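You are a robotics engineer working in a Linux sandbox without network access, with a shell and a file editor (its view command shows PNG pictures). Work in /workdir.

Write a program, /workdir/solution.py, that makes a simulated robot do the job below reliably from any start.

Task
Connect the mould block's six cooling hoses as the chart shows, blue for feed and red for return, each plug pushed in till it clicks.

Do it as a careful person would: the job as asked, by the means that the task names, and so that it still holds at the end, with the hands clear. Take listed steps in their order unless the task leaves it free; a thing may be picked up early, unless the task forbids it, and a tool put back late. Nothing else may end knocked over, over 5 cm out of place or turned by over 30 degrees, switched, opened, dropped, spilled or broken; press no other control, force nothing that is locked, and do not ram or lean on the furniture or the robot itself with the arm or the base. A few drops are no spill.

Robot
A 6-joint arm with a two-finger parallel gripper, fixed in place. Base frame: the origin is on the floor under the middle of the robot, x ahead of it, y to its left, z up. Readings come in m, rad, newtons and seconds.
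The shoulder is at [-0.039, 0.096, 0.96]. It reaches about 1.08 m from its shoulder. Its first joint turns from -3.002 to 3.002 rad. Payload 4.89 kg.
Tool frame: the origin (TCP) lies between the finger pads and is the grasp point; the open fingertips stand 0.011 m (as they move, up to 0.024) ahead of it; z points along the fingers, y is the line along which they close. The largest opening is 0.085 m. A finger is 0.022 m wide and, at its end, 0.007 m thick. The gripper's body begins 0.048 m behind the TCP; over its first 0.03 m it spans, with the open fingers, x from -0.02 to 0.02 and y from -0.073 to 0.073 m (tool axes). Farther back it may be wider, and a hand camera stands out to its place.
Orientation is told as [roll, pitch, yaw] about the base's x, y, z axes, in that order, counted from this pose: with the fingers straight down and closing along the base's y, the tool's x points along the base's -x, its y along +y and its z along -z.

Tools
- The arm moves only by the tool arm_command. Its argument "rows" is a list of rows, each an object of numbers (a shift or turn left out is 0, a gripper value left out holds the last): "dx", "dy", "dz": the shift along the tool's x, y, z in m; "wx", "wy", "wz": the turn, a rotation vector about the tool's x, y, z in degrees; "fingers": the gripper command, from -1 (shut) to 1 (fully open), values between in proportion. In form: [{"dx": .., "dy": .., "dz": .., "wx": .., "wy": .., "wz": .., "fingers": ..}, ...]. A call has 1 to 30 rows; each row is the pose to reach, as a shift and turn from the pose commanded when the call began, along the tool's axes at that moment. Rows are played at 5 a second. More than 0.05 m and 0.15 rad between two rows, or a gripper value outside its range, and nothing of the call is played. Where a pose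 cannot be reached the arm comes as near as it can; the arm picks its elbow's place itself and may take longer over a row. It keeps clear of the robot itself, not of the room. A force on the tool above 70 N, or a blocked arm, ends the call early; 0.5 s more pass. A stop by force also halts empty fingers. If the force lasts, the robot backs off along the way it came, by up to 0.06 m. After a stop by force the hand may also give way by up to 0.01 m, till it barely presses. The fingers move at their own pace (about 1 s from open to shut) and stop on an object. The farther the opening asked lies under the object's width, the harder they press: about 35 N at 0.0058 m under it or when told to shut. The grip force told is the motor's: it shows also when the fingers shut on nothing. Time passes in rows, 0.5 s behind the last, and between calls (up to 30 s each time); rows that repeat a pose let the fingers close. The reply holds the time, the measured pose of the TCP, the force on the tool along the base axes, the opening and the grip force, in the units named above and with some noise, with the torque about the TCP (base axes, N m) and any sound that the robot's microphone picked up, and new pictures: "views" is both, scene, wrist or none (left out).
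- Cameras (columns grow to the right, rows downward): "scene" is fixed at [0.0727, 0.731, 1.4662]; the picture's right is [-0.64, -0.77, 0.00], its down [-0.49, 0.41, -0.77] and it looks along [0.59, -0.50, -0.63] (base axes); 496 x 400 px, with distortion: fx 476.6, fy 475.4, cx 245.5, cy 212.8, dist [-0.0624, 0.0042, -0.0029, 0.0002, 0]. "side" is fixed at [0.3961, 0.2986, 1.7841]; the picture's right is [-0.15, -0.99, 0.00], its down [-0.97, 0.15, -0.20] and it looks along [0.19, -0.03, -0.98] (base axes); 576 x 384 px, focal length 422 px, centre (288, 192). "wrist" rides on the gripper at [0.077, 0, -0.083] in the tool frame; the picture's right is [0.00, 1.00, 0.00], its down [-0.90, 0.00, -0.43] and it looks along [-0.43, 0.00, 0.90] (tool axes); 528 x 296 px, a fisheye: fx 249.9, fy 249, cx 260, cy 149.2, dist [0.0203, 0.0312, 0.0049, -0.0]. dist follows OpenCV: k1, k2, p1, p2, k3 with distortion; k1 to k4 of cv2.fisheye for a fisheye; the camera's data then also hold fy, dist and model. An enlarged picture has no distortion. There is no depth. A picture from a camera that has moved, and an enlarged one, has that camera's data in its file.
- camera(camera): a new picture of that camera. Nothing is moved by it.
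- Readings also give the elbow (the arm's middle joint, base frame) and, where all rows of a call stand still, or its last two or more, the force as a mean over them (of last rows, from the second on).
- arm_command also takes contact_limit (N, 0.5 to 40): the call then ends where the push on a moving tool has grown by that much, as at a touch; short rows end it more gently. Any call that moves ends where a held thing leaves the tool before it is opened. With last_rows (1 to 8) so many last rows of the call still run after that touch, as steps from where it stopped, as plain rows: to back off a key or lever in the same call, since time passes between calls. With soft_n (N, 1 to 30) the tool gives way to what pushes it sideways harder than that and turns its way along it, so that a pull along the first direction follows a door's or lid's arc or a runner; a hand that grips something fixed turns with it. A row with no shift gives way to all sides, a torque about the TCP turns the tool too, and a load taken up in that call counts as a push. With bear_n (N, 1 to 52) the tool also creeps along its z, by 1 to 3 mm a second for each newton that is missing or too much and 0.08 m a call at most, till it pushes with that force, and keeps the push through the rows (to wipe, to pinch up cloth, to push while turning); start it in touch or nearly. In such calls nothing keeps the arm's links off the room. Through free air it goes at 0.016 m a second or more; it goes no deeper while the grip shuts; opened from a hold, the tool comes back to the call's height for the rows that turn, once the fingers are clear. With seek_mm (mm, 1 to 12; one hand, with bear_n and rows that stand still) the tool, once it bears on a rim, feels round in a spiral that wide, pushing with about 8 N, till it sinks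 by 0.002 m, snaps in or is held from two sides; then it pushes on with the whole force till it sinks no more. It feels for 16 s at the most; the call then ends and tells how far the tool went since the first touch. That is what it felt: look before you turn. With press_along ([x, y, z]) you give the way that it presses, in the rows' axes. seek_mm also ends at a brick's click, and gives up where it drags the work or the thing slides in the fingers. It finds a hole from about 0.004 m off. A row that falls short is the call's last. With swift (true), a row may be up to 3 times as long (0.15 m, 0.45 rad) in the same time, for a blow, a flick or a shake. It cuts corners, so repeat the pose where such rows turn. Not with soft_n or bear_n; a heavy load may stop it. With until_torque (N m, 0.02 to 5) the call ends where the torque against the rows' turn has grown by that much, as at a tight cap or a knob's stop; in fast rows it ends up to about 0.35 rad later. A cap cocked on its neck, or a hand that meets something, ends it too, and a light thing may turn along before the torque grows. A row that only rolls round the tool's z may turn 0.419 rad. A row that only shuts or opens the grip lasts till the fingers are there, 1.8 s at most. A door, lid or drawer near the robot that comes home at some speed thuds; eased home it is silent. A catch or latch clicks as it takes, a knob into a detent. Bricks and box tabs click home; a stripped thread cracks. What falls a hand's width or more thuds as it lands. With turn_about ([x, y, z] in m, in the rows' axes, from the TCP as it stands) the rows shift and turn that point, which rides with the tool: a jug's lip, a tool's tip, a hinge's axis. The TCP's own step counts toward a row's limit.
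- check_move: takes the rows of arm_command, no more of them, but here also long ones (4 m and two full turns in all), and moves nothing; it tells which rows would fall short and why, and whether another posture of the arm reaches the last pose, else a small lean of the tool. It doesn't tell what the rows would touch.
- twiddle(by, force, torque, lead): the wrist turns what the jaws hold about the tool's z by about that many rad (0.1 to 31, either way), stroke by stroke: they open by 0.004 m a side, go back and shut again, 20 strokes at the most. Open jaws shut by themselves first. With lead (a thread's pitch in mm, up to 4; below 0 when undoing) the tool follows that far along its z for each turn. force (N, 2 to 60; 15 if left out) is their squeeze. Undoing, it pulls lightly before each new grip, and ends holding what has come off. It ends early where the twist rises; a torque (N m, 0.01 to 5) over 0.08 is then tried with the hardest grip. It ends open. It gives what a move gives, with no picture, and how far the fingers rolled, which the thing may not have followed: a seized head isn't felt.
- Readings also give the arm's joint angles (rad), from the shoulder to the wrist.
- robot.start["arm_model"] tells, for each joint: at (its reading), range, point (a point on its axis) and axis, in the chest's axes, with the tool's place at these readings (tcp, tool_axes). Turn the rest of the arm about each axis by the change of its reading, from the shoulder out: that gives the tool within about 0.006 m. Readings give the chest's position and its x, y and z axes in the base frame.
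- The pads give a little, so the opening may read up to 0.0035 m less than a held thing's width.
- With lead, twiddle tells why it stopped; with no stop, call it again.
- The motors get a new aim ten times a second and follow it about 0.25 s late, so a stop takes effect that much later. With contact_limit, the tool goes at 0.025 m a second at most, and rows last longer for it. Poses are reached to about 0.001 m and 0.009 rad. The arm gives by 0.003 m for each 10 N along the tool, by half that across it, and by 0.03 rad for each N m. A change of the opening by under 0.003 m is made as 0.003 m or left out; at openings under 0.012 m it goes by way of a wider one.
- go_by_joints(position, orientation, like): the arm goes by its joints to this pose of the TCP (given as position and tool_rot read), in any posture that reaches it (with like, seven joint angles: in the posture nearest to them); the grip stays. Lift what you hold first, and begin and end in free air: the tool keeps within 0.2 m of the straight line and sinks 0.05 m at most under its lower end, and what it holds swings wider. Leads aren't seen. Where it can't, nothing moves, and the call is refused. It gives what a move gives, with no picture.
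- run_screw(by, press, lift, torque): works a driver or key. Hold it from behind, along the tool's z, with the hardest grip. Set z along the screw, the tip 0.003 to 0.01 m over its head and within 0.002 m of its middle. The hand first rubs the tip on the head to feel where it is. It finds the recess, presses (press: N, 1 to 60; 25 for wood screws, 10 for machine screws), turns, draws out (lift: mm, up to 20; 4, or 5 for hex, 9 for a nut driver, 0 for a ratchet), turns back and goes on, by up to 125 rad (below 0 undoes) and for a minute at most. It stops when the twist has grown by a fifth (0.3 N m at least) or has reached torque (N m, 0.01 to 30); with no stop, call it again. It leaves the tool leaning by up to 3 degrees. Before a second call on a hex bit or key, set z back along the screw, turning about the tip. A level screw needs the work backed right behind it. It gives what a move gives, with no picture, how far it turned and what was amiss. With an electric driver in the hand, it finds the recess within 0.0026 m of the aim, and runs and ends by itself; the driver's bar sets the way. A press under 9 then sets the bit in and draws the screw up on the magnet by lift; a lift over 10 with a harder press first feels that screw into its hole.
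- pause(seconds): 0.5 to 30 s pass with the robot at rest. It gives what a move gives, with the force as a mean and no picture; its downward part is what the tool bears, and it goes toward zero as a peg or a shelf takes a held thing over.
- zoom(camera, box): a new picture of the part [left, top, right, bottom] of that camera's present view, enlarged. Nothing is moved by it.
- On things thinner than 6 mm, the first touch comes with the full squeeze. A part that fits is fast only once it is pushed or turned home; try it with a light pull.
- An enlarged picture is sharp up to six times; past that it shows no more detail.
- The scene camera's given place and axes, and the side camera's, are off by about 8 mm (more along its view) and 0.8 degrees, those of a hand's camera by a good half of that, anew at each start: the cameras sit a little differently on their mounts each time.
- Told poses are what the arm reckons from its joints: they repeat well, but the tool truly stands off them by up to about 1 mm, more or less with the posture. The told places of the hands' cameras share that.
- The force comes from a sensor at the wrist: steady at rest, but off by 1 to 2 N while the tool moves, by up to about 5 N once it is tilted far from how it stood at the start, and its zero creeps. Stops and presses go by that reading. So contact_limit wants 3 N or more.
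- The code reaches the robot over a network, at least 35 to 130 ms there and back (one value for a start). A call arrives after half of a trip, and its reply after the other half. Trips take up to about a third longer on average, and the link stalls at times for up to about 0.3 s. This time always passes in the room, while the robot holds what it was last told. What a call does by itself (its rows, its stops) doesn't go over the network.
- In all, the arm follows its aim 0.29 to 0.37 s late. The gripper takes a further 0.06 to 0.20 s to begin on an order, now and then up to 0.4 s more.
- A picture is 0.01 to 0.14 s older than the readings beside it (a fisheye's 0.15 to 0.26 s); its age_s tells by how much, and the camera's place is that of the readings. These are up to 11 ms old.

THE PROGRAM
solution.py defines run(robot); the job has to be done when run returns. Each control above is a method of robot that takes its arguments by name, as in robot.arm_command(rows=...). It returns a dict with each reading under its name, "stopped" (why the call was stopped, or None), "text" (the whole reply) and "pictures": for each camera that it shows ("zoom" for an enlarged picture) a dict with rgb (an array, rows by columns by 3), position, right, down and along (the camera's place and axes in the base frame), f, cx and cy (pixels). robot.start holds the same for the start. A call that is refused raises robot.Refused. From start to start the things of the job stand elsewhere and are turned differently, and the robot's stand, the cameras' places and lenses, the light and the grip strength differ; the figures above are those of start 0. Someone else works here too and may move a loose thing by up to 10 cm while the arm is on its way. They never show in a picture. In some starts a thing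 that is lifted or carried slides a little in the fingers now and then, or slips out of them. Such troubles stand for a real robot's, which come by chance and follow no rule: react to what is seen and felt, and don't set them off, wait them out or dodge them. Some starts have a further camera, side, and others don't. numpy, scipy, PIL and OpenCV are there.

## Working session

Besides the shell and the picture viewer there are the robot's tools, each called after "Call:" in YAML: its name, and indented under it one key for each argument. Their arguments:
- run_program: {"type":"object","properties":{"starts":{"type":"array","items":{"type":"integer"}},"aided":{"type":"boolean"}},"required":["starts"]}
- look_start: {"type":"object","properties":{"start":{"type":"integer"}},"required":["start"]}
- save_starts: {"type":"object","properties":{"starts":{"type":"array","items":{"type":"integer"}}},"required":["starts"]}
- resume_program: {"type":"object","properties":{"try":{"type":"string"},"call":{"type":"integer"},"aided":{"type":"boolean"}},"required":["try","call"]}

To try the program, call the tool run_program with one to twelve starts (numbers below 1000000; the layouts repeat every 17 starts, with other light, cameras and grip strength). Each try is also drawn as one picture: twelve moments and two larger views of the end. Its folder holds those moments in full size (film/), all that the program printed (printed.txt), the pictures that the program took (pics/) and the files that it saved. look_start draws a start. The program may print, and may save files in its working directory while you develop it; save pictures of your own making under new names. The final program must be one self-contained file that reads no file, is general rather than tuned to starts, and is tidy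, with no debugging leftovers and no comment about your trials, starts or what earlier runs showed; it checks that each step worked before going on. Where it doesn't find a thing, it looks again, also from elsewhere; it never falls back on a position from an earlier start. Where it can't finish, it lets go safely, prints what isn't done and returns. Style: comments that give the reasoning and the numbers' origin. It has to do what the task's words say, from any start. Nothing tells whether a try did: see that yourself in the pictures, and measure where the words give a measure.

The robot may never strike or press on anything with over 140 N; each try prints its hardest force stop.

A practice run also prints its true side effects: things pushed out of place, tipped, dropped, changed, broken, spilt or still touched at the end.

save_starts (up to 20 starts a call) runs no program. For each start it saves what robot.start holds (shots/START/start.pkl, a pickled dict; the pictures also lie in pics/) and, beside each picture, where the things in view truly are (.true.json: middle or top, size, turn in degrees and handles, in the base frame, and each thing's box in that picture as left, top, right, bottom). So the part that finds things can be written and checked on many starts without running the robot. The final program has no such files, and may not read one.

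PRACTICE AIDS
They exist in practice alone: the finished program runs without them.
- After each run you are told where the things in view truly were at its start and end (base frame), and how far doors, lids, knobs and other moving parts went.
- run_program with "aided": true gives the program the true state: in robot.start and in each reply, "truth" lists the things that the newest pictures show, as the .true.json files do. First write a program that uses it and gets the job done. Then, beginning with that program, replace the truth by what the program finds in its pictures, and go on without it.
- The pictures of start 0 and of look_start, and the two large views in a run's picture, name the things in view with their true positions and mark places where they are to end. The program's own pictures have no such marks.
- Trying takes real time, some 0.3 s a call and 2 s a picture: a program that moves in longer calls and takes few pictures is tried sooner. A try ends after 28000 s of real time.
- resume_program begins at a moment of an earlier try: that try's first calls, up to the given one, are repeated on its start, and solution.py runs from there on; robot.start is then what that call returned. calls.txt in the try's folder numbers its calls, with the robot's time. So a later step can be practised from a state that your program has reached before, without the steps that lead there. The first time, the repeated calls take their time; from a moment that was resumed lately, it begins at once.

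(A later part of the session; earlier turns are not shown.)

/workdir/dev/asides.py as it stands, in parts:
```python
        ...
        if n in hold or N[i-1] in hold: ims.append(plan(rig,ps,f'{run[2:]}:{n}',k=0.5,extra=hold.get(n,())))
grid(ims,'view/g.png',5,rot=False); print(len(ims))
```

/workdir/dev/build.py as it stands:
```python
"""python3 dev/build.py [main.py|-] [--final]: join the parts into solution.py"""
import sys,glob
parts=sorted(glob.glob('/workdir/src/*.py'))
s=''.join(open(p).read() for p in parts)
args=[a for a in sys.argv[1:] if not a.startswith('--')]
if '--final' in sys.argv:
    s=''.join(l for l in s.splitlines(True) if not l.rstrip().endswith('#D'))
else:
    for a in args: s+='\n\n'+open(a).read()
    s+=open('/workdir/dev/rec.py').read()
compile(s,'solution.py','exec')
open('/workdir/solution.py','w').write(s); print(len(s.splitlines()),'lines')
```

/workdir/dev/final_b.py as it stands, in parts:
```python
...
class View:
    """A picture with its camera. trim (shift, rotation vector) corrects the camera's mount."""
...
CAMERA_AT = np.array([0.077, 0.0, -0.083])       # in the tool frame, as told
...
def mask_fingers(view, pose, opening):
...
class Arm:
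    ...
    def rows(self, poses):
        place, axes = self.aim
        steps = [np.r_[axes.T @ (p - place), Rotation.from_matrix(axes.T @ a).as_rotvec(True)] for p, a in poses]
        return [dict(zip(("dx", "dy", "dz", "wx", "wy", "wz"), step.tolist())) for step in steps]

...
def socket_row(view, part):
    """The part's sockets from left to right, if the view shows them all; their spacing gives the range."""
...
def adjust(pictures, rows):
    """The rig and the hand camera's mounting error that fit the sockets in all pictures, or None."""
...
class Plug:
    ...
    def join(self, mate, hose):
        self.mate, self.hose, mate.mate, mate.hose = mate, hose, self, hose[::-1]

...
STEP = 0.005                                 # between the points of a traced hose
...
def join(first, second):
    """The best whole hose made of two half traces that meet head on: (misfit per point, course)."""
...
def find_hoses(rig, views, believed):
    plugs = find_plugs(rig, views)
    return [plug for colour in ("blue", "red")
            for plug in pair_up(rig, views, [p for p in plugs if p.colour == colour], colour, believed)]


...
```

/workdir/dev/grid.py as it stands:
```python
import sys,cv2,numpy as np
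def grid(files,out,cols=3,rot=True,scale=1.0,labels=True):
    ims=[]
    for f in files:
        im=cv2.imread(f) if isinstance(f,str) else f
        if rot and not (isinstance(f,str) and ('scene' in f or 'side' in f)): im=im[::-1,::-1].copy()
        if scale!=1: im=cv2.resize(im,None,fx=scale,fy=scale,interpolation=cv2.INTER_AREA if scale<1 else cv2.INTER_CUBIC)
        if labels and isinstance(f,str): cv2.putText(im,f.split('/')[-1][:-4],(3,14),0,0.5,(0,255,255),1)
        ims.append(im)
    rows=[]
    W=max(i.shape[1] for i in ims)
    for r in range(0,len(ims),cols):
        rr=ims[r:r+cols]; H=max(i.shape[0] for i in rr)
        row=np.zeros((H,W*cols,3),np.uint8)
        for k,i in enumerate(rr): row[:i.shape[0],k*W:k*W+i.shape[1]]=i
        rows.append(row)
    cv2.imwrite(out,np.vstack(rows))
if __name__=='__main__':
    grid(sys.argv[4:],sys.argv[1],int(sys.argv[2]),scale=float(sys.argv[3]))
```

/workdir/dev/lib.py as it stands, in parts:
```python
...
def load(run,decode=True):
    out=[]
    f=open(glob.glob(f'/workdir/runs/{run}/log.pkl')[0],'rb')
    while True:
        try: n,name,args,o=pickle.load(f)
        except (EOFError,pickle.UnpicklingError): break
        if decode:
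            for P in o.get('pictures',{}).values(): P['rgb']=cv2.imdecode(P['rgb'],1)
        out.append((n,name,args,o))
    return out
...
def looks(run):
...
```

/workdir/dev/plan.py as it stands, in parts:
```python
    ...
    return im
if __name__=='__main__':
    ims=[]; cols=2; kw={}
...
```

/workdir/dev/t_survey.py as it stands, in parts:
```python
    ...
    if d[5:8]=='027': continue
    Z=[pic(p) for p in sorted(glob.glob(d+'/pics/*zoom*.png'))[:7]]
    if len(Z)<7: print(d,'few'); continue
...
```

Call:
run_program:
  starts: [206,212,213,214,215,216,217,218,219,220,221,222]
  aided: false

```text
start 206: the program ran to its end; ended at 822 s after 376 calls; force stops 0; side effects: none; picture: runs/029_start206/film.png
truly, at the start (base frame, m): blue hose middle [0.644, 0.447, 0.745]; blue hose plug middle [0.744, 0.483, 0.748], turned 96.0 degrees; blue hose plug middle [0.749, 0.433, 0.748], turned 96.0 degrees; blue hose middle [0.66, 0.35, 0.745]; blue hose plug middle [0.765, 0.369, 0.748], turned 87.0 degrees; blue hose plug middle [0.762, 0.319, 0.748], turned 87.0 degrees; blue hose middle [0.745, 0.246, 0.748]; blue hose plug middle [0.84, 0.287, 0.748], turned 101.0 degrees; blue hose plug middle [0.85, 0.255, 0.748], turned 106.0 degrees; red hose middle [0.773, 0.195, 0.748]; red hose plug middle [0.877, 0.173, 0.749], turned 65.0 degrees; red hose plug middle [0.855, 0.128, 0.748], turned 65.0 degrees; red hose middle [0.717, 0.081, 0.745]; red hose plug middle [0.823, 0.072, 0.748], turned 72.0 degrees; red hose plug middle [0.807, 0.025, 0.748], turned 72.0 degrees; red hose middle [0.646, -0.086, 0.745]
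truly, at the end (base frame, m): blue hose middle [0.805, 0.32, 0.779]; blue hose plug middle [0.897, 0.42, 0.788], turned 92.0 degrees; blue hose plug middle [0.895, 0.22, 0.788], turned 89.0 degrees; blue hose middle [0.805, 0.365, 0.777]; blue hose plug middle [0.897, 0.465, 0.788], turned 92.0 degrees; blue hose plug middle [0.895, 0.265, 0.788], turned 88.0 degrees; blue hose middle [0.792, 0.343, 0.784]; blue hose plug middle [0.897, 0.375, 0.788], turned 90.0 degrees; blue hose plug middle [0.894, 0.309, 0.788], turned 91.0 degrees; red hose middle [0.794, 0.036, 0.78]; red hose plug middle [0.897, 0.084, 0.788], turned 92.0 degrees; red hose plug middle [0.897, -0.01, 0.788], turned 90.0 degrees; red hose middle [0.811, 0.059, 0.775]; red hose plug middle [0.896, 0.173, 0.788], turned 93.0 degrees; red hose plug middle [0.897, -0.054, 0.788], turned 88.0 degrees; red hose middle [0.795, 0.082, 0.778]
All six hoses are connected as the chart shows.

start 212: the program ran to its end; ended at 1189 s after 572 calls; force stops 0; side effects: none; picture: runs/029_start212/film.png
truly, at the start (base frame, m): blue hose middle [0.634, 0.472, 0.754]; blue hose plug middle [0.734, 0.461, 0.749], turned -90.0 degrees; blue hose plug middle [0.718, 0.417, 0.749], turned -132.0 degrees; blue hose middle [0.68, 0.42, 0.745]; blue hose plug middle [0.783, 0.391, 0.748], turned 60.0 degrees; blue hose plug middle [0.759, 0.347, 0.748], turned 61.0 degrees; blue hose middle [0.634, 0.234, 0.745]; blue hose plug middle [0.73, 0.28, 0.748], turned 102.0 degrees; blue hose plug middle [0.74, 0.231, 0.748], turned 102.0 degrees; red hose middle [0.644, 0.142, 0.745]; red hose plug middle [0.742, 0.18, 0.748], turned 98.0 degrees; red hose plug middle [0.749,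 0.132, 0.748], turned 98.0 degrees; red hose middle [0.708, 0.07, 0.745]; red hose plug middle [0.815, 0.067, 0.748], turned 75.0 degrees; red hose plug middle [0.801, 0.019, 0.748], turned 75.0 degrees; red hose middle [0.574, -0.041, 0.745]
truly, at the end (base frame, m): blue hose middle [0.762, 0.366, 0.776]; blue hose plug middle [0.846, 0.464, 0.788], turned -87.0 degrees; blue hose plug middle [0.847, 0.274, 0.788], turned -92.0 degrees; blue hose middle [0.743, 0.348, 0.792]; blue hose plug middle [0.847, 0.375, 0.788], turned 91.0 degrees; blue hose plug middle [0.847, 0.318, 0.789], turned 90.0 degrees; blue hose middle [0.753, 0.325, 0.782]; blue hose plug middle [0.847, 0.42, 0.788], turned 92.0 degrees; blue hose plug middle [0.847, 0.229, 0.788], turned 88.0 degrees; red hose middle [0.745, 0.086, 0.778]; red hose plug middle [0.847, 0.137, 0.788], turned 91.0 degrees; red hose plug middle [0.847, 0.036, 0.788], turned 89.0 degrees; red hose middle [0.763, 0.063, 0.775]; red hose plug middle [0.847, 0.182, 0.788], turned 93.0 degrees; red hose plug middle [0.847, -0.054, 0.788], turned 88.0 degrees; red hose middle [0.745, 0.041, 0.781]
All six hoses are connected as the chart shows.

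start 213: the program ran to its end; ended at 1017 s after 441 calls; force stops 0; side effects: none; picture: runs/029_start213/film.png
truly, at the start (base frame, m): blue hose middle [0.526, 0.442, 0.745]; blue hose plug middle [0.633, 0.442, 0.748], turned 76.0 degrees; blue hose plug middle [0.621, 0.393, 0.748], turned 77.0 degrees; blue hose middle [0.482, 0.252, 0.745]; blue hose plug middle [0.588, 0.26, 0.748], turned 81.0 degrees; blue hose plug middle [0.58, 0.21, 0.748], turned 81.0 degrees; blue hose middle [0.576, 0.189, 0.748]; blue hose plug middle [0.676, 0.22, 0.749], turned 93.0 degrees; blue hose plug middle [0.681, 0.17, 0.749], turned 95.0 degrees; red hose middle [0.528, 0.116, 0.745]; red hose plug middle [0.633, 0.133, 0.748], turned 85.0 degrees; red hose plug middle [0.629, 0.083, 0.748], turned 85.0 degrees; red hose middle [0.574, -0.047, 0.745]; red hose plug middle [0.656, 0.022, 0.748], turned 117.0 degrees; red hose plug middle [0.678, -0.023, 0.748], turned 117.0 degrees; red hose middle [0.611, -0.151, 0.745]
truly, at the end (base frame, m): blue hose middle [0.654, 0.32, 0.777]; blue hose plug middle [0.747, 0.415, 0.788], turned 92.0 degrees; blue hose plug middle [0.747, 0.224, 0.788], turned 88.0 degrees; blue hose middle [0.643, 0.292, 0.785]; blue hose plug middle [0.747, 0.325, 0.788], turned 91.0 degrees; blue hose plug middle [0.746, 0.268, 0.788], turned 90.0 degrees; blue hose middle [0.653, 0.275, 0.781]; blue hose plug middle [0.747, 0.37, 0.788], turned 92.0 degrees; blue hose plug middle [0.747, 0.179, 0.788], turned 88.0 degrees; red hose middle [0.645, -0.009, 0.781]; red hose plug middle [0.747, 0.043, 0.788], turned 91.0 degrees; red hose plug middle [0.747, -0.06, 0.788], turned 90.0 degrees; red hose middle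 [0.663, 0.013, 0.775]; red hose plug middle [0.747, 0.132, 0.788], turned 93.0 degrees; red hose plug middle [0.747, -0.104, 0.788], turned 88.0 degrees; red hose middle [0.645, 0.035, 0.778]
All six hoses are connected as the chart shows.

start 214: the program ran to its end; ended at 760 s after 358 calls; force stops 0; side effects: none; picture: runs/029_start214/film.png
truly, at the start (base frame, m): blue hose middle [0.642, 0.486, 0.745]; blue hose plug middle [0.747, 0.502, 0.748], turned 86.0 degrees; blue hose plug middle [0.743, 0.453, 0.748], turned 86.0 degrees; blue hose middle [0.589, 0.327, 0.745]; blue hose plug middle [0.69, 0.361, 0.748], turned 95.0 degrees; blue hose plug middle [0.695, 0.311, 0.748], turned 95.0 degrees; blue hose middle [0.693, 0.341, 0.752]; blue hose plug middle [0.794, 0.329, 0.748], turned 75.0 degrees; blue hose plug middle [0.781, 0.28, 0.748], turned 76.0 degrees; red hose middle [0.701, 0.146, 0.745]; red hose plug middle [0.799, 0.186, 0.748], turned 99.0 degrees; red hose plug middle [0.807, 0.136, 0.748], turned 99.0 degrees; red hose middle [0.602, 0.056, 0.745]; red hose plug middle [0.702, 0.091, 0.748], turned 96.0 degrees; red hose plug middle [0.707, 0.041, 0.748], turned 96.0 degrees; red hose middle [0.705, -0.124, 0.745]
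truly, at the end (base frame, m): blue hose middle [0.754, 0.324, 0.779]; blue hose plug middle [0.847, 0.42, 0.788], turned 92.0 degrees; blue hose plug middle [0.847, 0.229, 0.788], turned 88.0 degrees; blue hose middle [0.743, 0.349, 0.785]; blue hose plug middle [0.847, 0.375, 0.788], turned 90.0 degrees; blue hose plug middle [0.847, 0.318, 0.788], turned 90.0 degrees; blue hose middle [0.754, 0.371, 0.775]; blue hose plug middle [0.847, 0.465, 0.788], turned 92.0 degrees; blue hose plug middle [0.847, 0.273, 0.788], turned 88.0 degrees; red hose middle [0.763, 0.063, 0.775]; red hose plug middle [0.847, 0.182, 0.788], turned 93.0 degrees; red hose plug middle [0.847, -0.054, 0.788], turned 88.0 degrees; red hose middle [0.745, 0.087, 0.778]; red hose plug middle [0.847, 0.137, 0.788], turned 91.0 degrees; red hose plug middle [0.847, 0.036, 0.788], turned 89.0 degrees; red hose middle [0.745, 0.041, 0.78]
All six hoses are connected as the chart shows.

start 215: the program ran to its end; ended at 764 s after 357 calls; force stops 0; side effects: none; picture: runs/029_start215/film.png
truly, at the start (base frame, m): blue hose middle [0.595, 0.587, 0.745]; blue hose plug middle [0.701, 0.576, 0.748], turned 71.0 degrees; blue hose plug middle [0.685, 0.528, 0.748], turned 71.0 degrees; blue hose middle [0.594, 0.479, 0.745]; blue hose plug middle [0.7, 0.474, 0.748], turned 74.0 degrees; blue hose plug middle [0.686, 0.426, 0.748], turned 74.0 degrees; blue hose middle [0.655, 0.345, 0.745]; blue hose plug middle [0.759, 0.369, 0.748], turned 89.0 degrees; blue hose plug middle [0.759, 0.319, 0.748], turned 89.0 degrees; red hose middle [0.582, 0.27, 0.745]; red hose plug middle [0.687, 0.284, 0.748], turned 84.0 degrees; red hose plug middle [0.682, 0.234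, 0.748], turned 84.0 degrees; red hose middle [0.655, 0.131, 0.745]; red hose plug middle [0.751, 0.176, 0.748], turned 101.0 degrees; red hose plug middle [0.761, 0.127, 0.748], turned 102.0 degrees; red hose middle [0.648, 0.013, 0.745]
truly, at the end (base frame, m): blue hose middle [0.693, 0.447, 0.781]; blue hose plug middle [0.797, 0.475, 0.788], turned 90.0 degrees; blue hose plug middle [0.796, 0.422, 0.788], turned 95.0 degrees; blue hose middle [0.706, 0.467, 0.774]; blue hose plug middle [0.797, 0.565, 0.788], turned 92.0 degrees; blue hose plug middle [0.8, 0.378, 0.788], turned 93.0 degrees; blue hose middle [0.707, 0.422, 0.778]; blue hose plug middle [0.797, 0.52, 0.788], turned 91.0 degrees; blue hose plug middle [0.803, 0.333, 0.788], turned 93.0 degrees; red hose middle [0.702, 0.191, 0.777]; red hose plug middle [0.811, 0.242, 0.788], turned 95.0 degrees; red hose plug middle [0.797, 0.136, 0.788], turned 89.0 degrees; red hose middle [0.719, 0.165, 0.775]; red hose plug middle [0.807, 0.286, 0.788], turned 97.0 degrees; red hose plug middle [0.797, 0.046, 0.788], turned 88.0 degrees; red hose middle [0.704, 0.147, 0.78]
All six hoses are connected as the chart shows.

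start 216: the program ran to its end; ended at 849 s after 381 calls; force stops 0; side effects: none; picture: runs/029_start216/film.png
truly, at the start (base frame, m): blue hose middle [0.665, 0.58, 0.745]; blue hose plug middle [0.771, 0.581, 0.748], turned 77.0 degrees; blue hose plug middle [0.76, 0.532, 0.748], turned 77.0 degrees; blue hose middle [0.638, 0.409, 0.745]; blue hose plug middle [0.742, 0.432, 0.748], turned 89.0 degrees; blue hose plug middle [0.741, 0.382, 0.748], turned 89.0 degrees; blue hose middle [0.582, 0.279, 0.745]; blue hose plug middle [0.675, 0.332, 0.748], turned 106.0 degrees; blue hose plug middle [0.689, 0.284, 0.748], turned 106.0 degrees; red hose middle [0.611, 0.164, 0.745]; red hose plug middle [0.695, 0.229, 0.748], turned 114.0 degrees; red hose plug middle [0.715, 0.183, 0.748], turned 114.0 degrees; red hose middle [0.579, 0.07, 0.745]; red hose plug middle [0.668, 0.127, 0.748], turned 109.0 degrees; red hose plug middle [0.685, 0.079, 0.748], turned 109.0 degrees; red hose middle [0.585, -0.061, 0.745]
truly, at the end (base frame, m): blue hose middle [0.693, 0.398, 0.782]; blue hose plug middle [0.797, 0.425, 0.788], turned 90.0 degrees; blue hose plug middle [0.797, 0.368, 0.788], turned 90.0 degrees; blue hose middle [0.704, 0.42, 0.775]; blue hose plug middle [0.797, 0.515, 0.788], turned 91.0 degrees; blue hose plug middle [0.797, 0.324, 0.788], turned 88.0 degrees; blue hose middle [0.704, 0.374, 0.777]; blue hose plug middle [0.797, 0.47, 0.788], turned 92.0 degrees; blue hose plug middle [0.797, 0.279, 0.788], turned 88.0 degrees; red hose middle [0.695, 0.09, 0.781]; red hose plug middle [0.797, 0.142, 0.788], turned 91.0 degrees; red hose plug middle [0.797, 0.04, 0.788], turned 90.0 degrees; red hose middle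 [0.713, 0.114, 0.775]; red hose plug middle [0.797, 0.232, 0.788], turned 93.0 degrees; red hose plug middle [0.797, -0.004, 0.788], turned 87.0 degrees; red hose middle [0.695, 0.137, 0.778]
All six hoses are connected as the chart shows.

start 217: the program ran to its end; ended at 2014 s after 1132 calls; force stops 0; side effects: cw blue hose1 a on the floor; cw blue hose1 b on the floor; picture: runs/029_start217/film.png
truly, at the start (base frame, m): blue hose middle [0.473, 0.462, 0.745]; blue hose plug middle [0.571, 0.504, 0.748], turned 100.0 degrees; blue hose plug middle [0.579, 0.455, 0.748], turned 100.0 degrees; blue hose middle [0.464, 0.33, 0.748]; blue hose plug middle [0.559, 0.379, 0.749], turned 104.0 degrees; blue hose plug middle [0.57, 0.334, 0.748], turned 106.0 degrees; blue hose middle [0.489, 0.317, 0.754]; blue hose plug middle [0.519, 0.218, 0.749], turned -156.0 degrees; blue hose plug middle [0.495, 0.218, 0.75], turned 171.0 degrees; red hose middle [0.534, 0.154, 0.745]; red hose plug middle [0.635, 0.185, 0.748], turned 94.0 degrees; red hose plug middle [0.638, 0.135, 0.748], turned 94.0 degrees; red hose middle [0.472, 0.068, 0.745]; red hose plug middle [0.577, 0.079, 0.748], turned 83.0 degrees; red hose plug middle [0.571, 0.029, 0.748], turned 82.0 degrees; red hose middle [0.479, -0.023, 0.745]
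truly, at the end (base frame, m): blue hose middle [0.603, 0.365, 0.777]; blue hose plug middle [0.697, 0.464, 0.788], turned 92.0 degrees; blue hose plug middle [0.691, 0.264, 0.788], turned 89.0 degrees; blue hose middle [0.239, 0.345, 0.005]; blue hose plug middle [0.311, 0.422, 0.009], turned 126.0 degrees; blue hose plug middle [0.326, 0.401, 0.009], turned 136.0 degrees; blue hose middle [0.603, 0.32, 0.786]; blue hose plug middle [0.692, 0.219, 0.788], turned -90.0 degrees; blue hose plug middle [0.697, 0.419, 0.788], turned -88.0 degrees; red hose middle [0.594, 0.035, 0.779]; red hose plug middle [0.696, 0.083, 0.788], turned 92.0 degrees; red hose plug middle [0.697, -0.01, 0.788], turned 90.0 degrees; red hose middle [0.609, 0.057, 0.774]; red hose plug middle [0.693, 0.172, 0.788], turned 94.0 degrees; red hose plug middle [0.697, -0.054, 0.788], turned 88.0 degrees; red hose middle [0.594, 0.08, 0.776]
Not done: the blue hose from 3 to A.

start 218: the program ran to its end; ended at 821 s after 374 calls; force stops 0; side effects: none; picture: runs/029_start218/film.png
truly, at the start (base frame, m): blue hose middle [0.617, 0.58, 0.745]; blue hose plug middle [0.724, 0.582, 0.748], turned 78.0 degrees; blue hose plug middle [0.713, 0.533, 0.748], turned 78.0 degrees; blue hose middle [0.558, 0.439, 0.745]; blue hose plug middle [0.663, 0.423, 0.748], turned 68.0 degrees; blue hose plug middle [0.645, 0.377, 0.748], turned 68.0 degrees; blue hose middle [0.615, 0.341, 0.745]; blue hose plug middle [0.722, 0.338, 0.748], turned 75.0 degrees; blue hose plug middle [0.709, 0.289, 0.748], turned 75.0 degrees; red hose middle [0.638, 0.211, 0.745]; red hose plug middle [0.741, 0.24, 0.748], turned 92.0 degrees; red hose plug middle [0.743, 0.189,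 0.748], turned 92.0 degrees; red hose middle [0.65, 0.081, 0.745]; red hose plug middle [0.747, 0.125, 0.748], turned 101.0 degrees; red hose plug middle [0.757, 0.076, 0.748], turned 101.0 degrees; red hose middle [0.593, -0.02, 0.745]
truly, at the end (base frame, m): blue hose middle [0.698, 0.393, 0.781]; blue hose plug middle [0.797, 0.425, 0.788], turned 90.0 degrees; blue hose plug middle [0.805, 0.37, 0.788], turned 93.0 degrees; blue hose middle [0.71, 0.417, 0.775]; blue hose plug middle [0.797, 0.515, 0.788], turned 91.0 degrees; blue hose plug middle [0.807, 0.326, 0.788], turned 92.0 degrees; blue hose middle [0.711, 0.37, 0.778]; blue hose plug middle [0.797, 0.469, 0.788], turned 92.0 degrees; blue hose plug middle [0.81, 0.281, 0.788], turned 92.0 degrees; red hose middle [0.706, 0.098, 0.78]; red hose plug middle [0.818, 0.145, 0.788], turned 94.0 degrees; red hose plug middle [0.796, 0.04, 0.788], turned 90.0 degrees; red hose middle [0.722, 0.116, 0.774]; red hose plug middle [0.813, 0.234, 0.788], turned 96.0 degrees; red hose plug middle [0.797, -0.004, 0.788], turned 87.0 degrees; red hose middle [0.705, 0.142, 0.777]
All six hoses are connected as the chart shows.

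start 219: the program ran to its end; ended at 845 s after 390 calls; force stops 0; side effects: none; picture: runs/029_start219/film.png
truly, at the start (base frame, m): blue hose middle [0.588, 0.501, 0.747]; blue hose plug middle [0.627, 0.6, 0.755], turned 146.0 degrees; blue hose plug middle [0.668, 0.571, 0.749], turned 145.0 degrees; blue hose middle [0.641, 0.573, 0.745]; blue hose plug middle [0.745, 0.593, 0.748], turned 87.0 degrees; blue hose plug middle [0.743, 0.543, 0.748], turned 88.0 degrees; blue hose middle [0.626, 0.371, 0.745]; blue hose plug middle [0.714, 0.43, 0.748], turned 110.0 degrees; blue hose plug middle [0.732, 0.383, 0.748], turned 110.0 degrees; red hose middle [0.642, 0.272, 0.745]; red hose plug middle [0.731, 0.328, 0.748], turned 108.0 degrees; red hose plug middle [0.748, 0.281, 0.748], turned 109.0 degrees; red hose middle [0.58, 0.19, 0.745]; red hose plug middle [0.683, 0.199, 0.748], turned 82.0 degrees; red hose plug middle [0.682, 0.167, 0.748], turned 90.0 degrees; red hose middle [0.576, 0.091, 0.745]
truly, at the end (base frame, m): blue hose middle [0.706, 0.473, 0.777]; blue hose plug middle [0.797, 0.569, 0.788], turned 92.0 degrees; blue hose plug middle [0.8, 0.377, 0.788], turned 87.0 degrees; blue hose middle [0.695, 0.496, 0.781]; blue hose plug middle [0.797, 0.525, 0.788], turned 90.0 degrees; blue hose plug middle [0.801, 0.467, 0.788], turned 89.0 degrees; blue hose middle [0.707, 0.517, 0.774]; blue hose plug middle [0.797, 0.614, 0.788], turned 92.0 degrees; blue hose plug middle [0.8, 0.422, 0.788], turned 88.0 degrees; red hose middle [0.714, 0.214, 0.775]; red hose plug middle [0.799, 0.33, 0.788], turned 92.0 degrees; red hose plug middle [0.797, 0.096, 0.788], turned 88.0 degrees; red hose middle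 [0.696, 0.191, 0.78]; red hose plug middle [0.799, 0.241, 0.788], turned 90.0 degrees; red hose plug middle [0.797, 0.14, 0.788], turned 90.0 degrees; red hose middle [0.696, 0.237, 0.778]
All six hoses are connected as the chart shows.

start 220: the program ran to its end; ended at 799 s after 378 calls; force stops 0; side effects: none; picture: runs/029_start220/film.png
truly, at the start (base frame, m): blue hose middle [0.571, 0.667, 0.745]; blue hose plug middle [0.678, 0.662, 0.748], turned 74.0 degrees; blue hose plug middle [0.664, 0.614, 0.748], turned 74.0 degrees; blue hose middle [0.557, 0.477, 0.745]; blue hose plug middle [0.647, 0.533, 0.748], turned 108.0 degrees; blue hose plug middle [0.663, 0.486, 0.748], turned 109.0 degrees; blue hose middle [0.617, 0.404, 0.745]; blue hose plug middle [0.722, 0.42, 0.748], turned 85.0 degrees; blue hose plug middle [0.718, 0.37, 0.748], turned 85.0 degrees; red hose middle [0.554, 0.286, 0.745]; red hose plug middle [0.647, 0.335, 0.748], turned 104.0 degrees; red hose plug middle [0.662, 0.287, 0.748], turned 104.0 degrees; red hose middle [0.514, 0.204, 0.745]; red hose plug middle [0.616, 0.223, 0.748], turned 87.0 degrees; red hose plug middle [0.618, 0.192, 0.748], turned 97.0 degrees; red hose middle [0.594, 0.039, 0.745]
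truly, at the end (base frame, m): blue hose middle [0.65, 0.49, 0.782]; blue hose plug middle [0.747, 0.525, 0.788], turned 90.0 degrees; blue hose plug middle [0.76, 0.471, 0.788], turned 95.0 degrees; blue hose middle [0.663, 0.514, 0.775]; blue hose plug middle [0.747, 0.614, 0.788], turned 92.0 degrees; blue hose plug middle [0.764, 0.426, 0.788], turned 93.0 degrees; blue hose middle [0.665, 0.468, 0.778]; blue hose plug middle [0.747, 0.569, 0.788], turned 92.0 degrees; blue hose plug middle [0.768, 0.381, 0.788], turned 94.0 degrees; red hose middle [0.663, 0.201, 0.781]; red hose plug middle [0.78, 0.246, 0.788], turned 95.0 degrees; red hose plug middle [0.747, 0.14, 0.788], turned 90.0 degrees; red hose middle [0.661, 0.245, 0.778]; red hose plug middle [0.776, 0.291, 0.788], turned 95.0 degrees; red hose plug middle [0.747, 0.185, 0.788], turned 89.0 degrees; red hose middle [0.677, 0.217, 0.775]
All six hoses are connected as the chart shows.

start 221: the program ran to its end; ended at 1121 s after 487 calls; force stops 0; side effects: none; picture: runs/029_start221/film.png
truly, at the start (base frame, m): blue hose middle [0.558, 0.585, 0.745]; blue hose plug middle [0.662, 0.564, 0.748], turned 65.0 degrees; blue hose plug middle [0.641, 0.519, 0.748], turned 65.0 degrees; blue hose middle [0.575, 0.426, 0.745]; blue hose plug middle [0.682, 0.426, 0.748], turned 77.0 degrees; blue hose plug middle [0.67, 0.377, 0.748], turned 77.0 degrees; blue hose middle [0.564, 0.278, 0.745]; blue hose plug middle [0.657, 0.33, 0.748], turned 106.0 degrees; blue hose plug middle [0.671, 0.282, 0.748], turned 106.0 degrees; red hose middle [0.586, 0.205, 0.747]; red hose plug middle [0.688, 0.232, 0.748], turned 91.0 degrees; red hose plug middle [0.69, 0.182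, 0.749], turned 91.0 degrees; red hose middle [0.581, 0.143, 0.748]; red hose plug middle [0.675, 0.102, 0.749], turned 54.0 degrees; red hose plug middle [0.661, 0.076, 0.748], turned 63.0 degrees; red hose middle [0.595, -0.042, 0.745]
truly, at the end (base frame, m): blue hose middle [0.64, 0.402, 0.782]; blue hose plug middle [0.747, 0.425, 0.788], turned 90.0 degrees; blue hose plug middle [0.74, 0.375, 0.788], turned 91.0 degrees; blue hose middle [0.651, 0.424, 0.773]; blue hose plug middle [0.747, 0.514, 0.788], turned 91.0 degrees; blue hose plug middle [0.741, 0.331, 0.788], turned 89.0 degrees; blue hose middle [0.651, 0.378, 0.775]; blue hose plug middle [0.747, 0.469, 0.788], turned 91.0 degrees; blue hose plug middle [0.742, 0.286, 0.788], turned 89.0 degrees; red hose middle [0.644, 0.092, 0.783]; red hose plug middle [0.744, 0.15, 0.788], turned 92.0 degrees; red hose plug middle [0.747, 0.04, 0.788], turned 90.0 degrees; red hose middle [0.644, 0.139, 0.782]; red hose plug middle [0.747, 0.085, 0.788], turned -91.0 degrees; red hose plug middle [0.744, 0.195, 0.788], turned -88.0 degrees; red hose middle [0.663, 0.116, 0.777]
All six hoses are connected as the chart shows.

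start 222: the program ran to its end; ended at 940 s after 471 calls; force stops 0; side effects: none; picture: runs/029_start222/film.png
truly, at the start (base frame, m): blue hose middle [0.617, 0.415, 0.745]; blue hose plug middle [0.723, 0.411, 0.748], turned 74.0 degrees; blue hose plug middle [0.71, 0.363, 0.748], turned 75.0 degrees; blue hose middle [0.733, 0.319, 0.745]; blue hose plug middle [0.829, 0.366, 0.748], turned 103.0 degrees; blue hose plug middle [0.84, 0.318, 0.748], turned 103.0 degrees; blue hose middle [0.713, 0.185, 0.745]; blue hose plug middle [0.813, 0.223, 0.748], turned 97.0 degrees; blue hose plug middle [0.819, 0.174, 0.748], turned 98.0 degrees; red hose middle [0.73, 0.077, 0.745]; red hose plug middle [0.825, 0.123, 0.748], turned 102.0 degrees; red hose plug middle [0.836, 0.074, 0.748], turned 103.0 degrees; red hose middle [0.662, -0.016, 0.745]; red hose plug middle [0.76, 0.024, 0.748], turned 99.0 degrees; red hose plug middle [0.768, -0.025, 0.748], turned 99.0 degrees; red hose middle [0.663, -0.094, 0.745]
truly, at the end (base frame, m): blue hose middle [0.802, 0.291, 0.782]; blue hose plug middle [0.897, 0.325, 0.788], turned 90.0 degrees; blue hose plug middle [0.913, 0.264, 0.788], turned 86.0 degrees; blue hose middle [0.812, 0.315, 0.775]; blue hose plug middle [0.897, 0.415, 0.788], turned 92.0 degrees; blue hose plug middle [0.91, 0.22, 0.788], turned 85.0 degrees; blue hose middle [0.81, 0.272, 0.778]; blue hose plug middle [0.897, 0.37, 0.788], turned 92.0 degrees; blue hose plug middle [0.907, 0.175, 0.788], turned 84.0 degrees; red hose middle [0.817, 0.014, 0.775]; red hose plug middle [0.904, 0.128, 0.788], turned 89.0 degrees; red hose plug middle [0.897, -0.104, 0.788], turned 88.0 degrees; red hose middle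 [0.797, 0.038, 0.778]; red hose plug middle [0.901, 0.084, 0.788], turned 88.0 degrees; red hose plug middle [0.897, -0.014, 0.788], turned 89.0 degrees; red hose middle [0.796, -0.008, 0.78]
All six hoses are connected as the chart shows.
```

View /workdir/runs/029_start217/film.png

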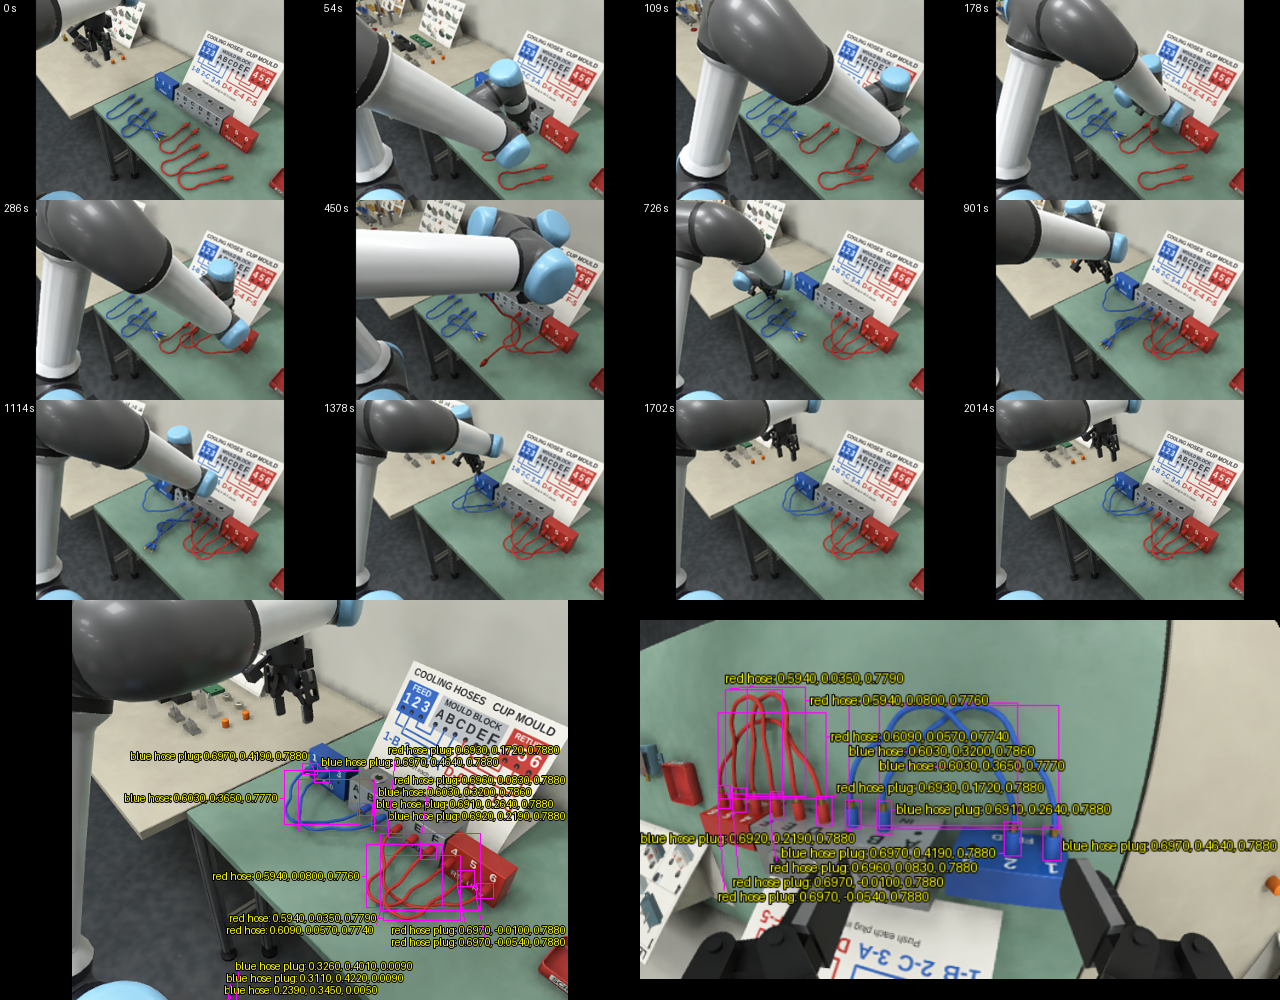

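```bash
cd /workdir; ls runs/029_start217/; sed -n '300,306p' runs/029_start217/calls.txt | cut -c1-250; wc -l runs/029_start217/calls.txt; ls runs/029_start217/pics | wc -l; grep -n -i -E "thud|stopped" runs/029_start217/calls.txt | cut -c1-150 | tail -22; cat dev/resume.py
```

```text
calls.txt
film
film.png
pics
printed.txt
solution.py
300 601.2 s zoom
301 603.6 s arm_command
302 608.5 s arm_command
303 610.6 s arm_command
304 610.8 s zoom
305 612.9 s arm_command
306 613.0 s zoom
1132 runs/029_start217/calls.txt
716
"""resume.py run main.py : build solution.py for resume_program; main.py defines main(robot, arm, rig)"""
import sys,subprocess
exec(open('/workdir/dev/lib.py').read())
run,main=sys.argv[1:3]
import os
src=run
while not os.path.exists(f'/workdir/runs/{src}/rig.pkl'): raise SystemExit('no rig')
s=load(run,False)[0][3]; rig,trim=rig_of_run(run)
txt=open(main).read()+f'''

def run(robot):
    class Fake:
        start = dict(robot.start, arm_model={s["arm_model"]!r}, pictures=dict(wrist=dict(rgb=np.zeros((296, 528, 3)))))
    Fake.start["chest position"] = {s["chest position"]!r}
    if "position" not in Fake.start:
        Fake.start.update({{k: v for k, v in robot.pause(seconds=0.5).items() if k != "pictures"}})
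    arm = Arm(Fake)
    arm.robot, arm.trim = robot, np.array({list(map(float,trim))!r})
    rig = Rig(np.array({np.array(list(rig.middles.values())).tolist()!r}), {list(map(float,rig.headings.values()))!r})
    keep_rig(rig, arm)
    REC.first = Fake.start
    main(robot, arm, rig)
LINKS = [Link("blue", *p) for p in ("1B", "2C", "3A")] + [Link("red", *p) for p in ("D6", "E4", "F5")]
'''
open('/workdir/dev/_main.py','w').write(txt)
subprocess.run(['python3','/workdir/dev/build.py','/workdir/dev/_main.py'])
```

```bash
cd /workdir && cat > dev/replay.py <<'EOF'
"""replay.py run t0 t1 : looks of a try without recorder, from its pictures"""
exec(open('/workdir/dev/lib.py').read())
import json
def pic(p):
    P=json.load(open(p[:-4]+'.json')); P['rgb']=cv2.imread(p)[:,:,::-1].copy(); return P
def replay(run):
    d=f'/workdir/runs/{run}'
    F=sorted(glob.glob(d+'/pics/*zoom*.png'),key=lambda p:int(p.split('/')[-1].split('_')[0]))
    calls=[(int(l.split()[0]),float(l.split()[1])) for l in open(d+'/calls.txt') if l.split()[-1]=='zoom']
    Z=[pic(p) for p in F[:7]]; rows={}
    for P,part in zip(Z,['feed']*2+['block']*3+['return']*2):
        r=socket_row(View(P),part)
        if r is not None: rows.setdefault(part,[]).append(r)
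    rig,trim=adjust(Z,[np.mean(r,0) for r in rows.values()])
    kinds=[round(json.load(open(p[:-4]+'.json'))['f']) for p in F]
    return rig,trim,F,calls,kinds
if __name__=='__main__':
    run,t0,t1=sys.argv[1],float(sys.argv[2]),float(sys.argv[3])
    rig,trim,F,calls,kinds=replay(run)
    wide=min(kinds); names={k:n for k,n in zip(sorted(set(kinds)),'WFNH')}
    ims=[]; k=0; seq=[]
    for p,(n,t),kind in zip(F,calls,kinds):
        k=k+1 if kind==wide else 0
        if t0<=t<=t1:
            if kind!=wide or k%3==1: seq.append(f'{names[kind]}{n}')
            if k%3==2:
                im=cv2.resize(cv2.imread(p),None,fx=0.6,fy=0.6,interpolation=cv2.INTER_AREA); cv2.putText(im,f'{n} {t:.0f}s',(4,16),0,0.5,(255,255,255)); ims.append(im)
    print(' '.join(seq)); grid(ims,'view/g.png',4,rot=False)
EOF
python3 dev/replay.py 029_start217 700 1330
```

```text
W360 N367 H378 W389 N396 H404 W414 N421 H434 W445 W458 W471 N478 H484 H493 W497 N504 H510 H520 W524 N531 H537 H546 W550 W563 N570 H576 H585 W589 N596 W612 W632 W638 W644 W650 W656 W662 N669
```

View /workdir/view/g.png

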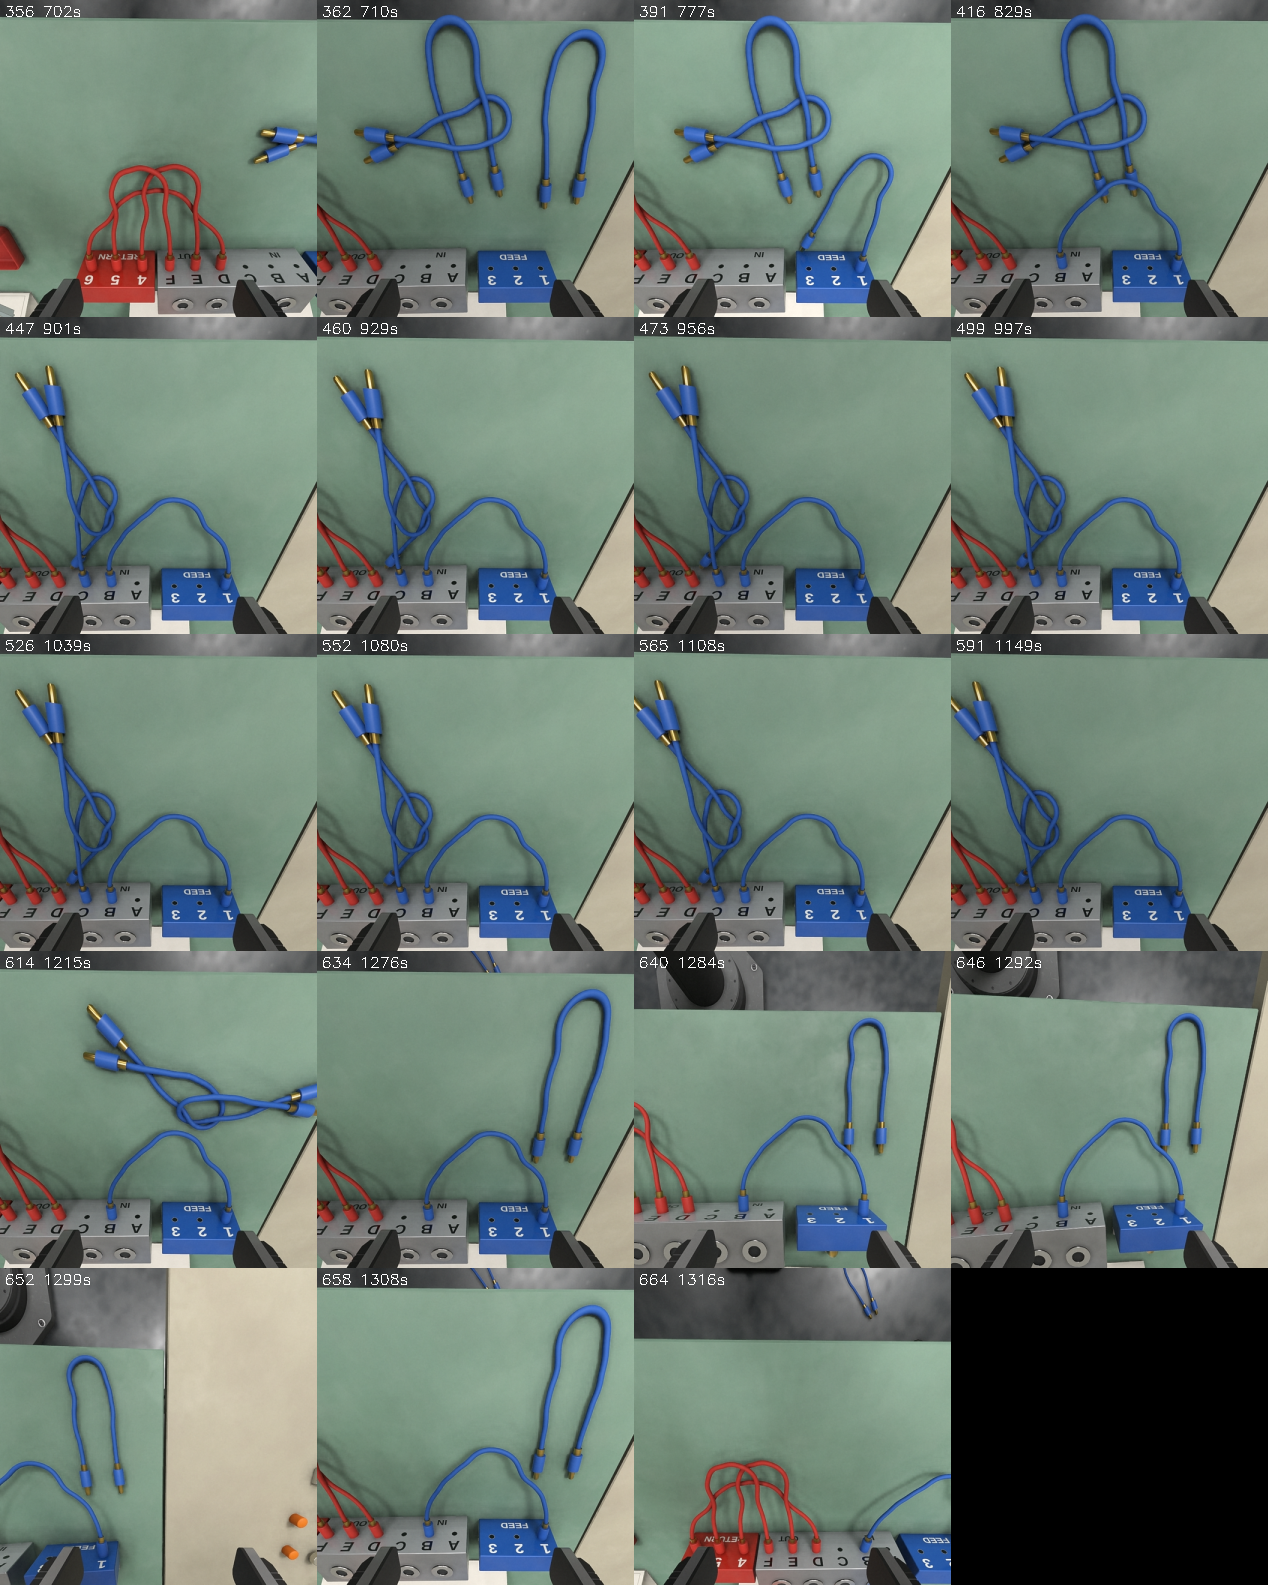

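```bash
cd /workdir && cat > dev/t_weave.py <<'EOF'
exec(open('/workdir/dev/replay.py').read().split("if __name__")[0])
def look_at(run,call,believed=()):
    rig,trim,F,calls,kinds=replay(run)
    i=[n for n,t in calls].index(call)
    V=[]
    for p in F[i:i+3]:
        v=View(pic(p),trim)
        axes=np.array([[0,1,0],[-0.9,0,-0.43],[-0.43,0,0.9]]); u,_,vt=np.linalg.svd(axes); axes=u@vt
        raw=View(pic(p)); R=raw.axes.T@axes
        V.append(mask_fingers(v,(raw.origin-R@CAMERA_AT,R),0.085))
    return rig,V,find_hoses(rig,V,believed)
def report(plugs,colour):
    H=[p for k,p in enumerate(plugs) if p.colour==colour and p.mate and p.mate not in plugs[:k] and not(p.socket and p.tethered)]
    for a,b in itertools.combinations(H,2):
        apart=cdist(a.hose[:,:2],b.hose[:,:2]); lab,c=ndimage.label(apart<STEP,np.ones((3,3)))
        h=lambda x:ndimage.gaussian_filter1d(x[:,2],4)
        X=[(m*5,t*5,round(1000*(h(a.hose)[m]-h(b.hose)[t]),1),round(1000*(a.hose[m,2]-b.hose[t,2]),1)) for m,t in ndimage.minimum_position(apart,lab,range(1,c+1))]
        if X: print('   ',a.centre[:2],a.socket or a.mate.socket,b.centre[:2],b.socket or b.mate.socket,[tuple(map(float,x)) for x in X])
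if __name__=='__main__':
    for call in (360,414,445,612):
        rig,V,P=look_at('029_start217',call); print(call,[(p.socket or 'o')+('?' if not p.mate else p.mate.socket or 'o') for p in P if p.colour=='blue']); report(P,'blue')
    for run in ('021_start47','024_start64','025_start115','024_start37','025_start105','024_start58','025_start109','021_start41'):
        print(run); seen=set()
        for n,k,P in looks(run):
            if n<30: report(P,'red')
            if sum(p.colour=='blue' and not p.socket and bool(p.mate) for p in P)==6 and 'b' not in seen: seen.add('b'); report(P,'blue')
EOF
python3 dev/t_weave.py; cat > /tmp/t.py <<'EOF'
exec(open('/workdir/dev/lib.py').read())
for run in ('025_start115','024_start64','025_start109'):
    L=load(run,False); out=[]; base=None
    for n,name,a,o in L:
        if name!='arm_command': continue
        F=o.get('mean force')
        if F and a.get('contact_limit')==6 and o['finger_force']<5: base=(F,o['tool_rot'])
        if F and base and o['position'][2]>1.0 and 0.004<o['width']<0.02: out.append(f"{n}:{F[2]-base[0][2]:.2f}({o['width']*1000:.0f},{o['tool_rot'][1]-base[1][1]:.1f})")
    print(run,' '.join(out))
print([o.get('mean force') for n,name,a,o in L[1:22] if name=='arm_command'])
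EOF
python3 /tmp/t.py
```

```text
360 ['oo', 'oo', 'oo', 'oo', 'oo', 'oo']
    [0.5182 0.221 ] None [0.5677 0.3336] None [(70.0, 75.0, 4.1, 4.2), (125.0, 255.0, -5.2, -5.5), (205.0, 300.0, 10.0, 12.5), (255.0, 40.0, 18.1, 21.3)]
414 ['1B', 'B1', 'oo', 'oo', 'oo', 'oo']
    [0.4959 0.2219] None [0.5561 0.3791] None [(75.0, 295.0, 20.0, 23.5), (125.0, 35.0, 7.8, 6.6), (205.0, 80.0, -0.7, -2.0), (255.0, 265.0, 7.0, 7.2)]
445 ['1B', 'B1', 'Co', 'oo', 'oo', 'oC']
    [0.6894 0.2186] C [0.4465 0.2076] None [(105.0, 225.0, -16.2, -15.7), (155.0, 70.0, -4.2, -7.3), (225.0, 125.0, 2.1, 6.3), (260.0, 170.0, -13.1, -14.8)]
612 ['1B', 'B1', 'oo', 'oo', 'oo', 'oo']
    [0.4407 0.289 ] None [0.5237 0.5394] None [(95.0, 160.0, -9.1, -9.8), (125.0, 195.0, -0.9, 1.9), (170.0, 235.0, -5.2, -6.3), (210.0, 105.0, -25.2, -27.1)]
021_start47
    [0.5562 0.3779] None [0.5182 0.22  ] None [(35.0, 205.0, -8.5, -10.4), (80.0, 125.0, 6.7, 8.1), (255.0, 70.0, -4.0, -4.2), (290.0, 255.0, -17.4, -19.7)]
024_start64
    [0.5182 0.2212] None [0.5673 0.3338] None [(70.0, 75.0, 1.4, 2.4), (125.0, 250.0, -7.1, -8.7), (205.0, 295.0, 9.3, 12.3), (255.0, 40.0, 16.6, 17.5)]
025_start115
    [0.5566 0.3784] None [0.5184 0.2203] None [(35.0, 205.0, -9.3, -11.2), (80.0, 125.0, 3.3, 3.4), (260.0, 70.0, -3.7, -3.8), (295.0, 255.0, -17.7, -19.6)]
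024_start37
    [0.6931 0.0642] None [ 0.8047 -0.0199] None [(30.0, 215.0, 13.0, 12.8), (85.0, 145.0, 22.0, 24.0), (270.0, 175.0, 4.9, 5.6), (310.0, 220.0, 5.0, 5.0)]
025_start105
    [0.8069 0.0292] None [0.6931 0.0631] None [(110.0, 310.0, -7.4, -7.4), (115.0, 25.0, -14.4, -13.7), (155.0, 270.0, -7.2, -8.4), (190.0, 90.0, -24.3, -26.2)]
024_start58
    [0.7349 0.389 ] None [0.7656 0.4696] None [(50.0, 35.0, 5.5, 3.9), (110.0, 275.0, 10.3, 11.4), (210.0, 225.0, 8.4, 8.4), (275.0, 75.0, 4.6, 4.1)]
025_start109
    [0.743  0.5208] None [0.734  0.3871] None [(45.0, 105.0, -8.4, -7.0), (95.0, 215.0, -7.8, -7.6), (250.0, 270.0, -6.1, -5.1), (295.0, 50.0, -6.3, -5.6)]
021_start41
    [0.7437 0.5203] None [0.7347 0.3864] None [(45.0, 105.0, -10.1, -11.1), (95.0, 215.0, -7.4, -6.4), (250.0, 270.0, -8.0, -9.3), (295.0, 50.0, -7.6, -6.2)]
025_start115 33:-2.01(17,-0.4) 87:-1.50(17,-0.4) 141:-0.53(6,0.1) 162:-3.33(17,-0.4) 221:-1.31(17,-0.4) 274:-0.16(6,0.1) 275:-0.43(6,0.1) 296:-3.15(17,-0.5) 348:-0.93(6,0.0) 369:-0.58(17,-0.4) 370:-4.10(17,-0.4)
024_start64 33:-2.15(17,-0.4) 87:-2.74(17,-0.4) 139:-0.43(6,0.1) 160:-2.46(17,-0.4) 218:-1.76(17,-0.4) 271:-1.08(6,0.0) 272:-0.99(6,0.0) 323:-2.07(17,-0.4) 351:-0.68(17,-0.0) 372:-1.88(17,-0.3) 424:-0.46(6,0.0) 445:-2.55(17,-0.4)
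025_start109 33:-0.52(17,-0.4) 86:-0.71(17,-0.4) 140:-0.82(6,-0.0) 161:-0.58(17,-0.4) 220:-0.82(17,-0.4) 292:-0.95(6,-0.0) 293:-0.49(6,-0.0) 314:-0.55(6,0.1) 335:-0.74(17,-0.4) 388:-0.82(6,0.1) 409:-0.74(17,-0.4) 498:-0.71(17,-0.0) 518:-1.15(6,0.1) 539:-0.49(17,-0.4)
[[-0.19, -0.58, 0.47], [-1.03, -1.13, 0.26], [-1.02, -1.51, -0.05], [-0.71, -1.74, 0.81], [-0.74, -0.74, -0.29], [-0.66, -2.02, 0.12], [-0.74, -0.91, 0.18], [-0.31, -1.69, 0.29], [-0.28, 0.55, 0.13], [-0.6, -1.02, 0.19], [-0.46, 0.08, 0.15]]
```

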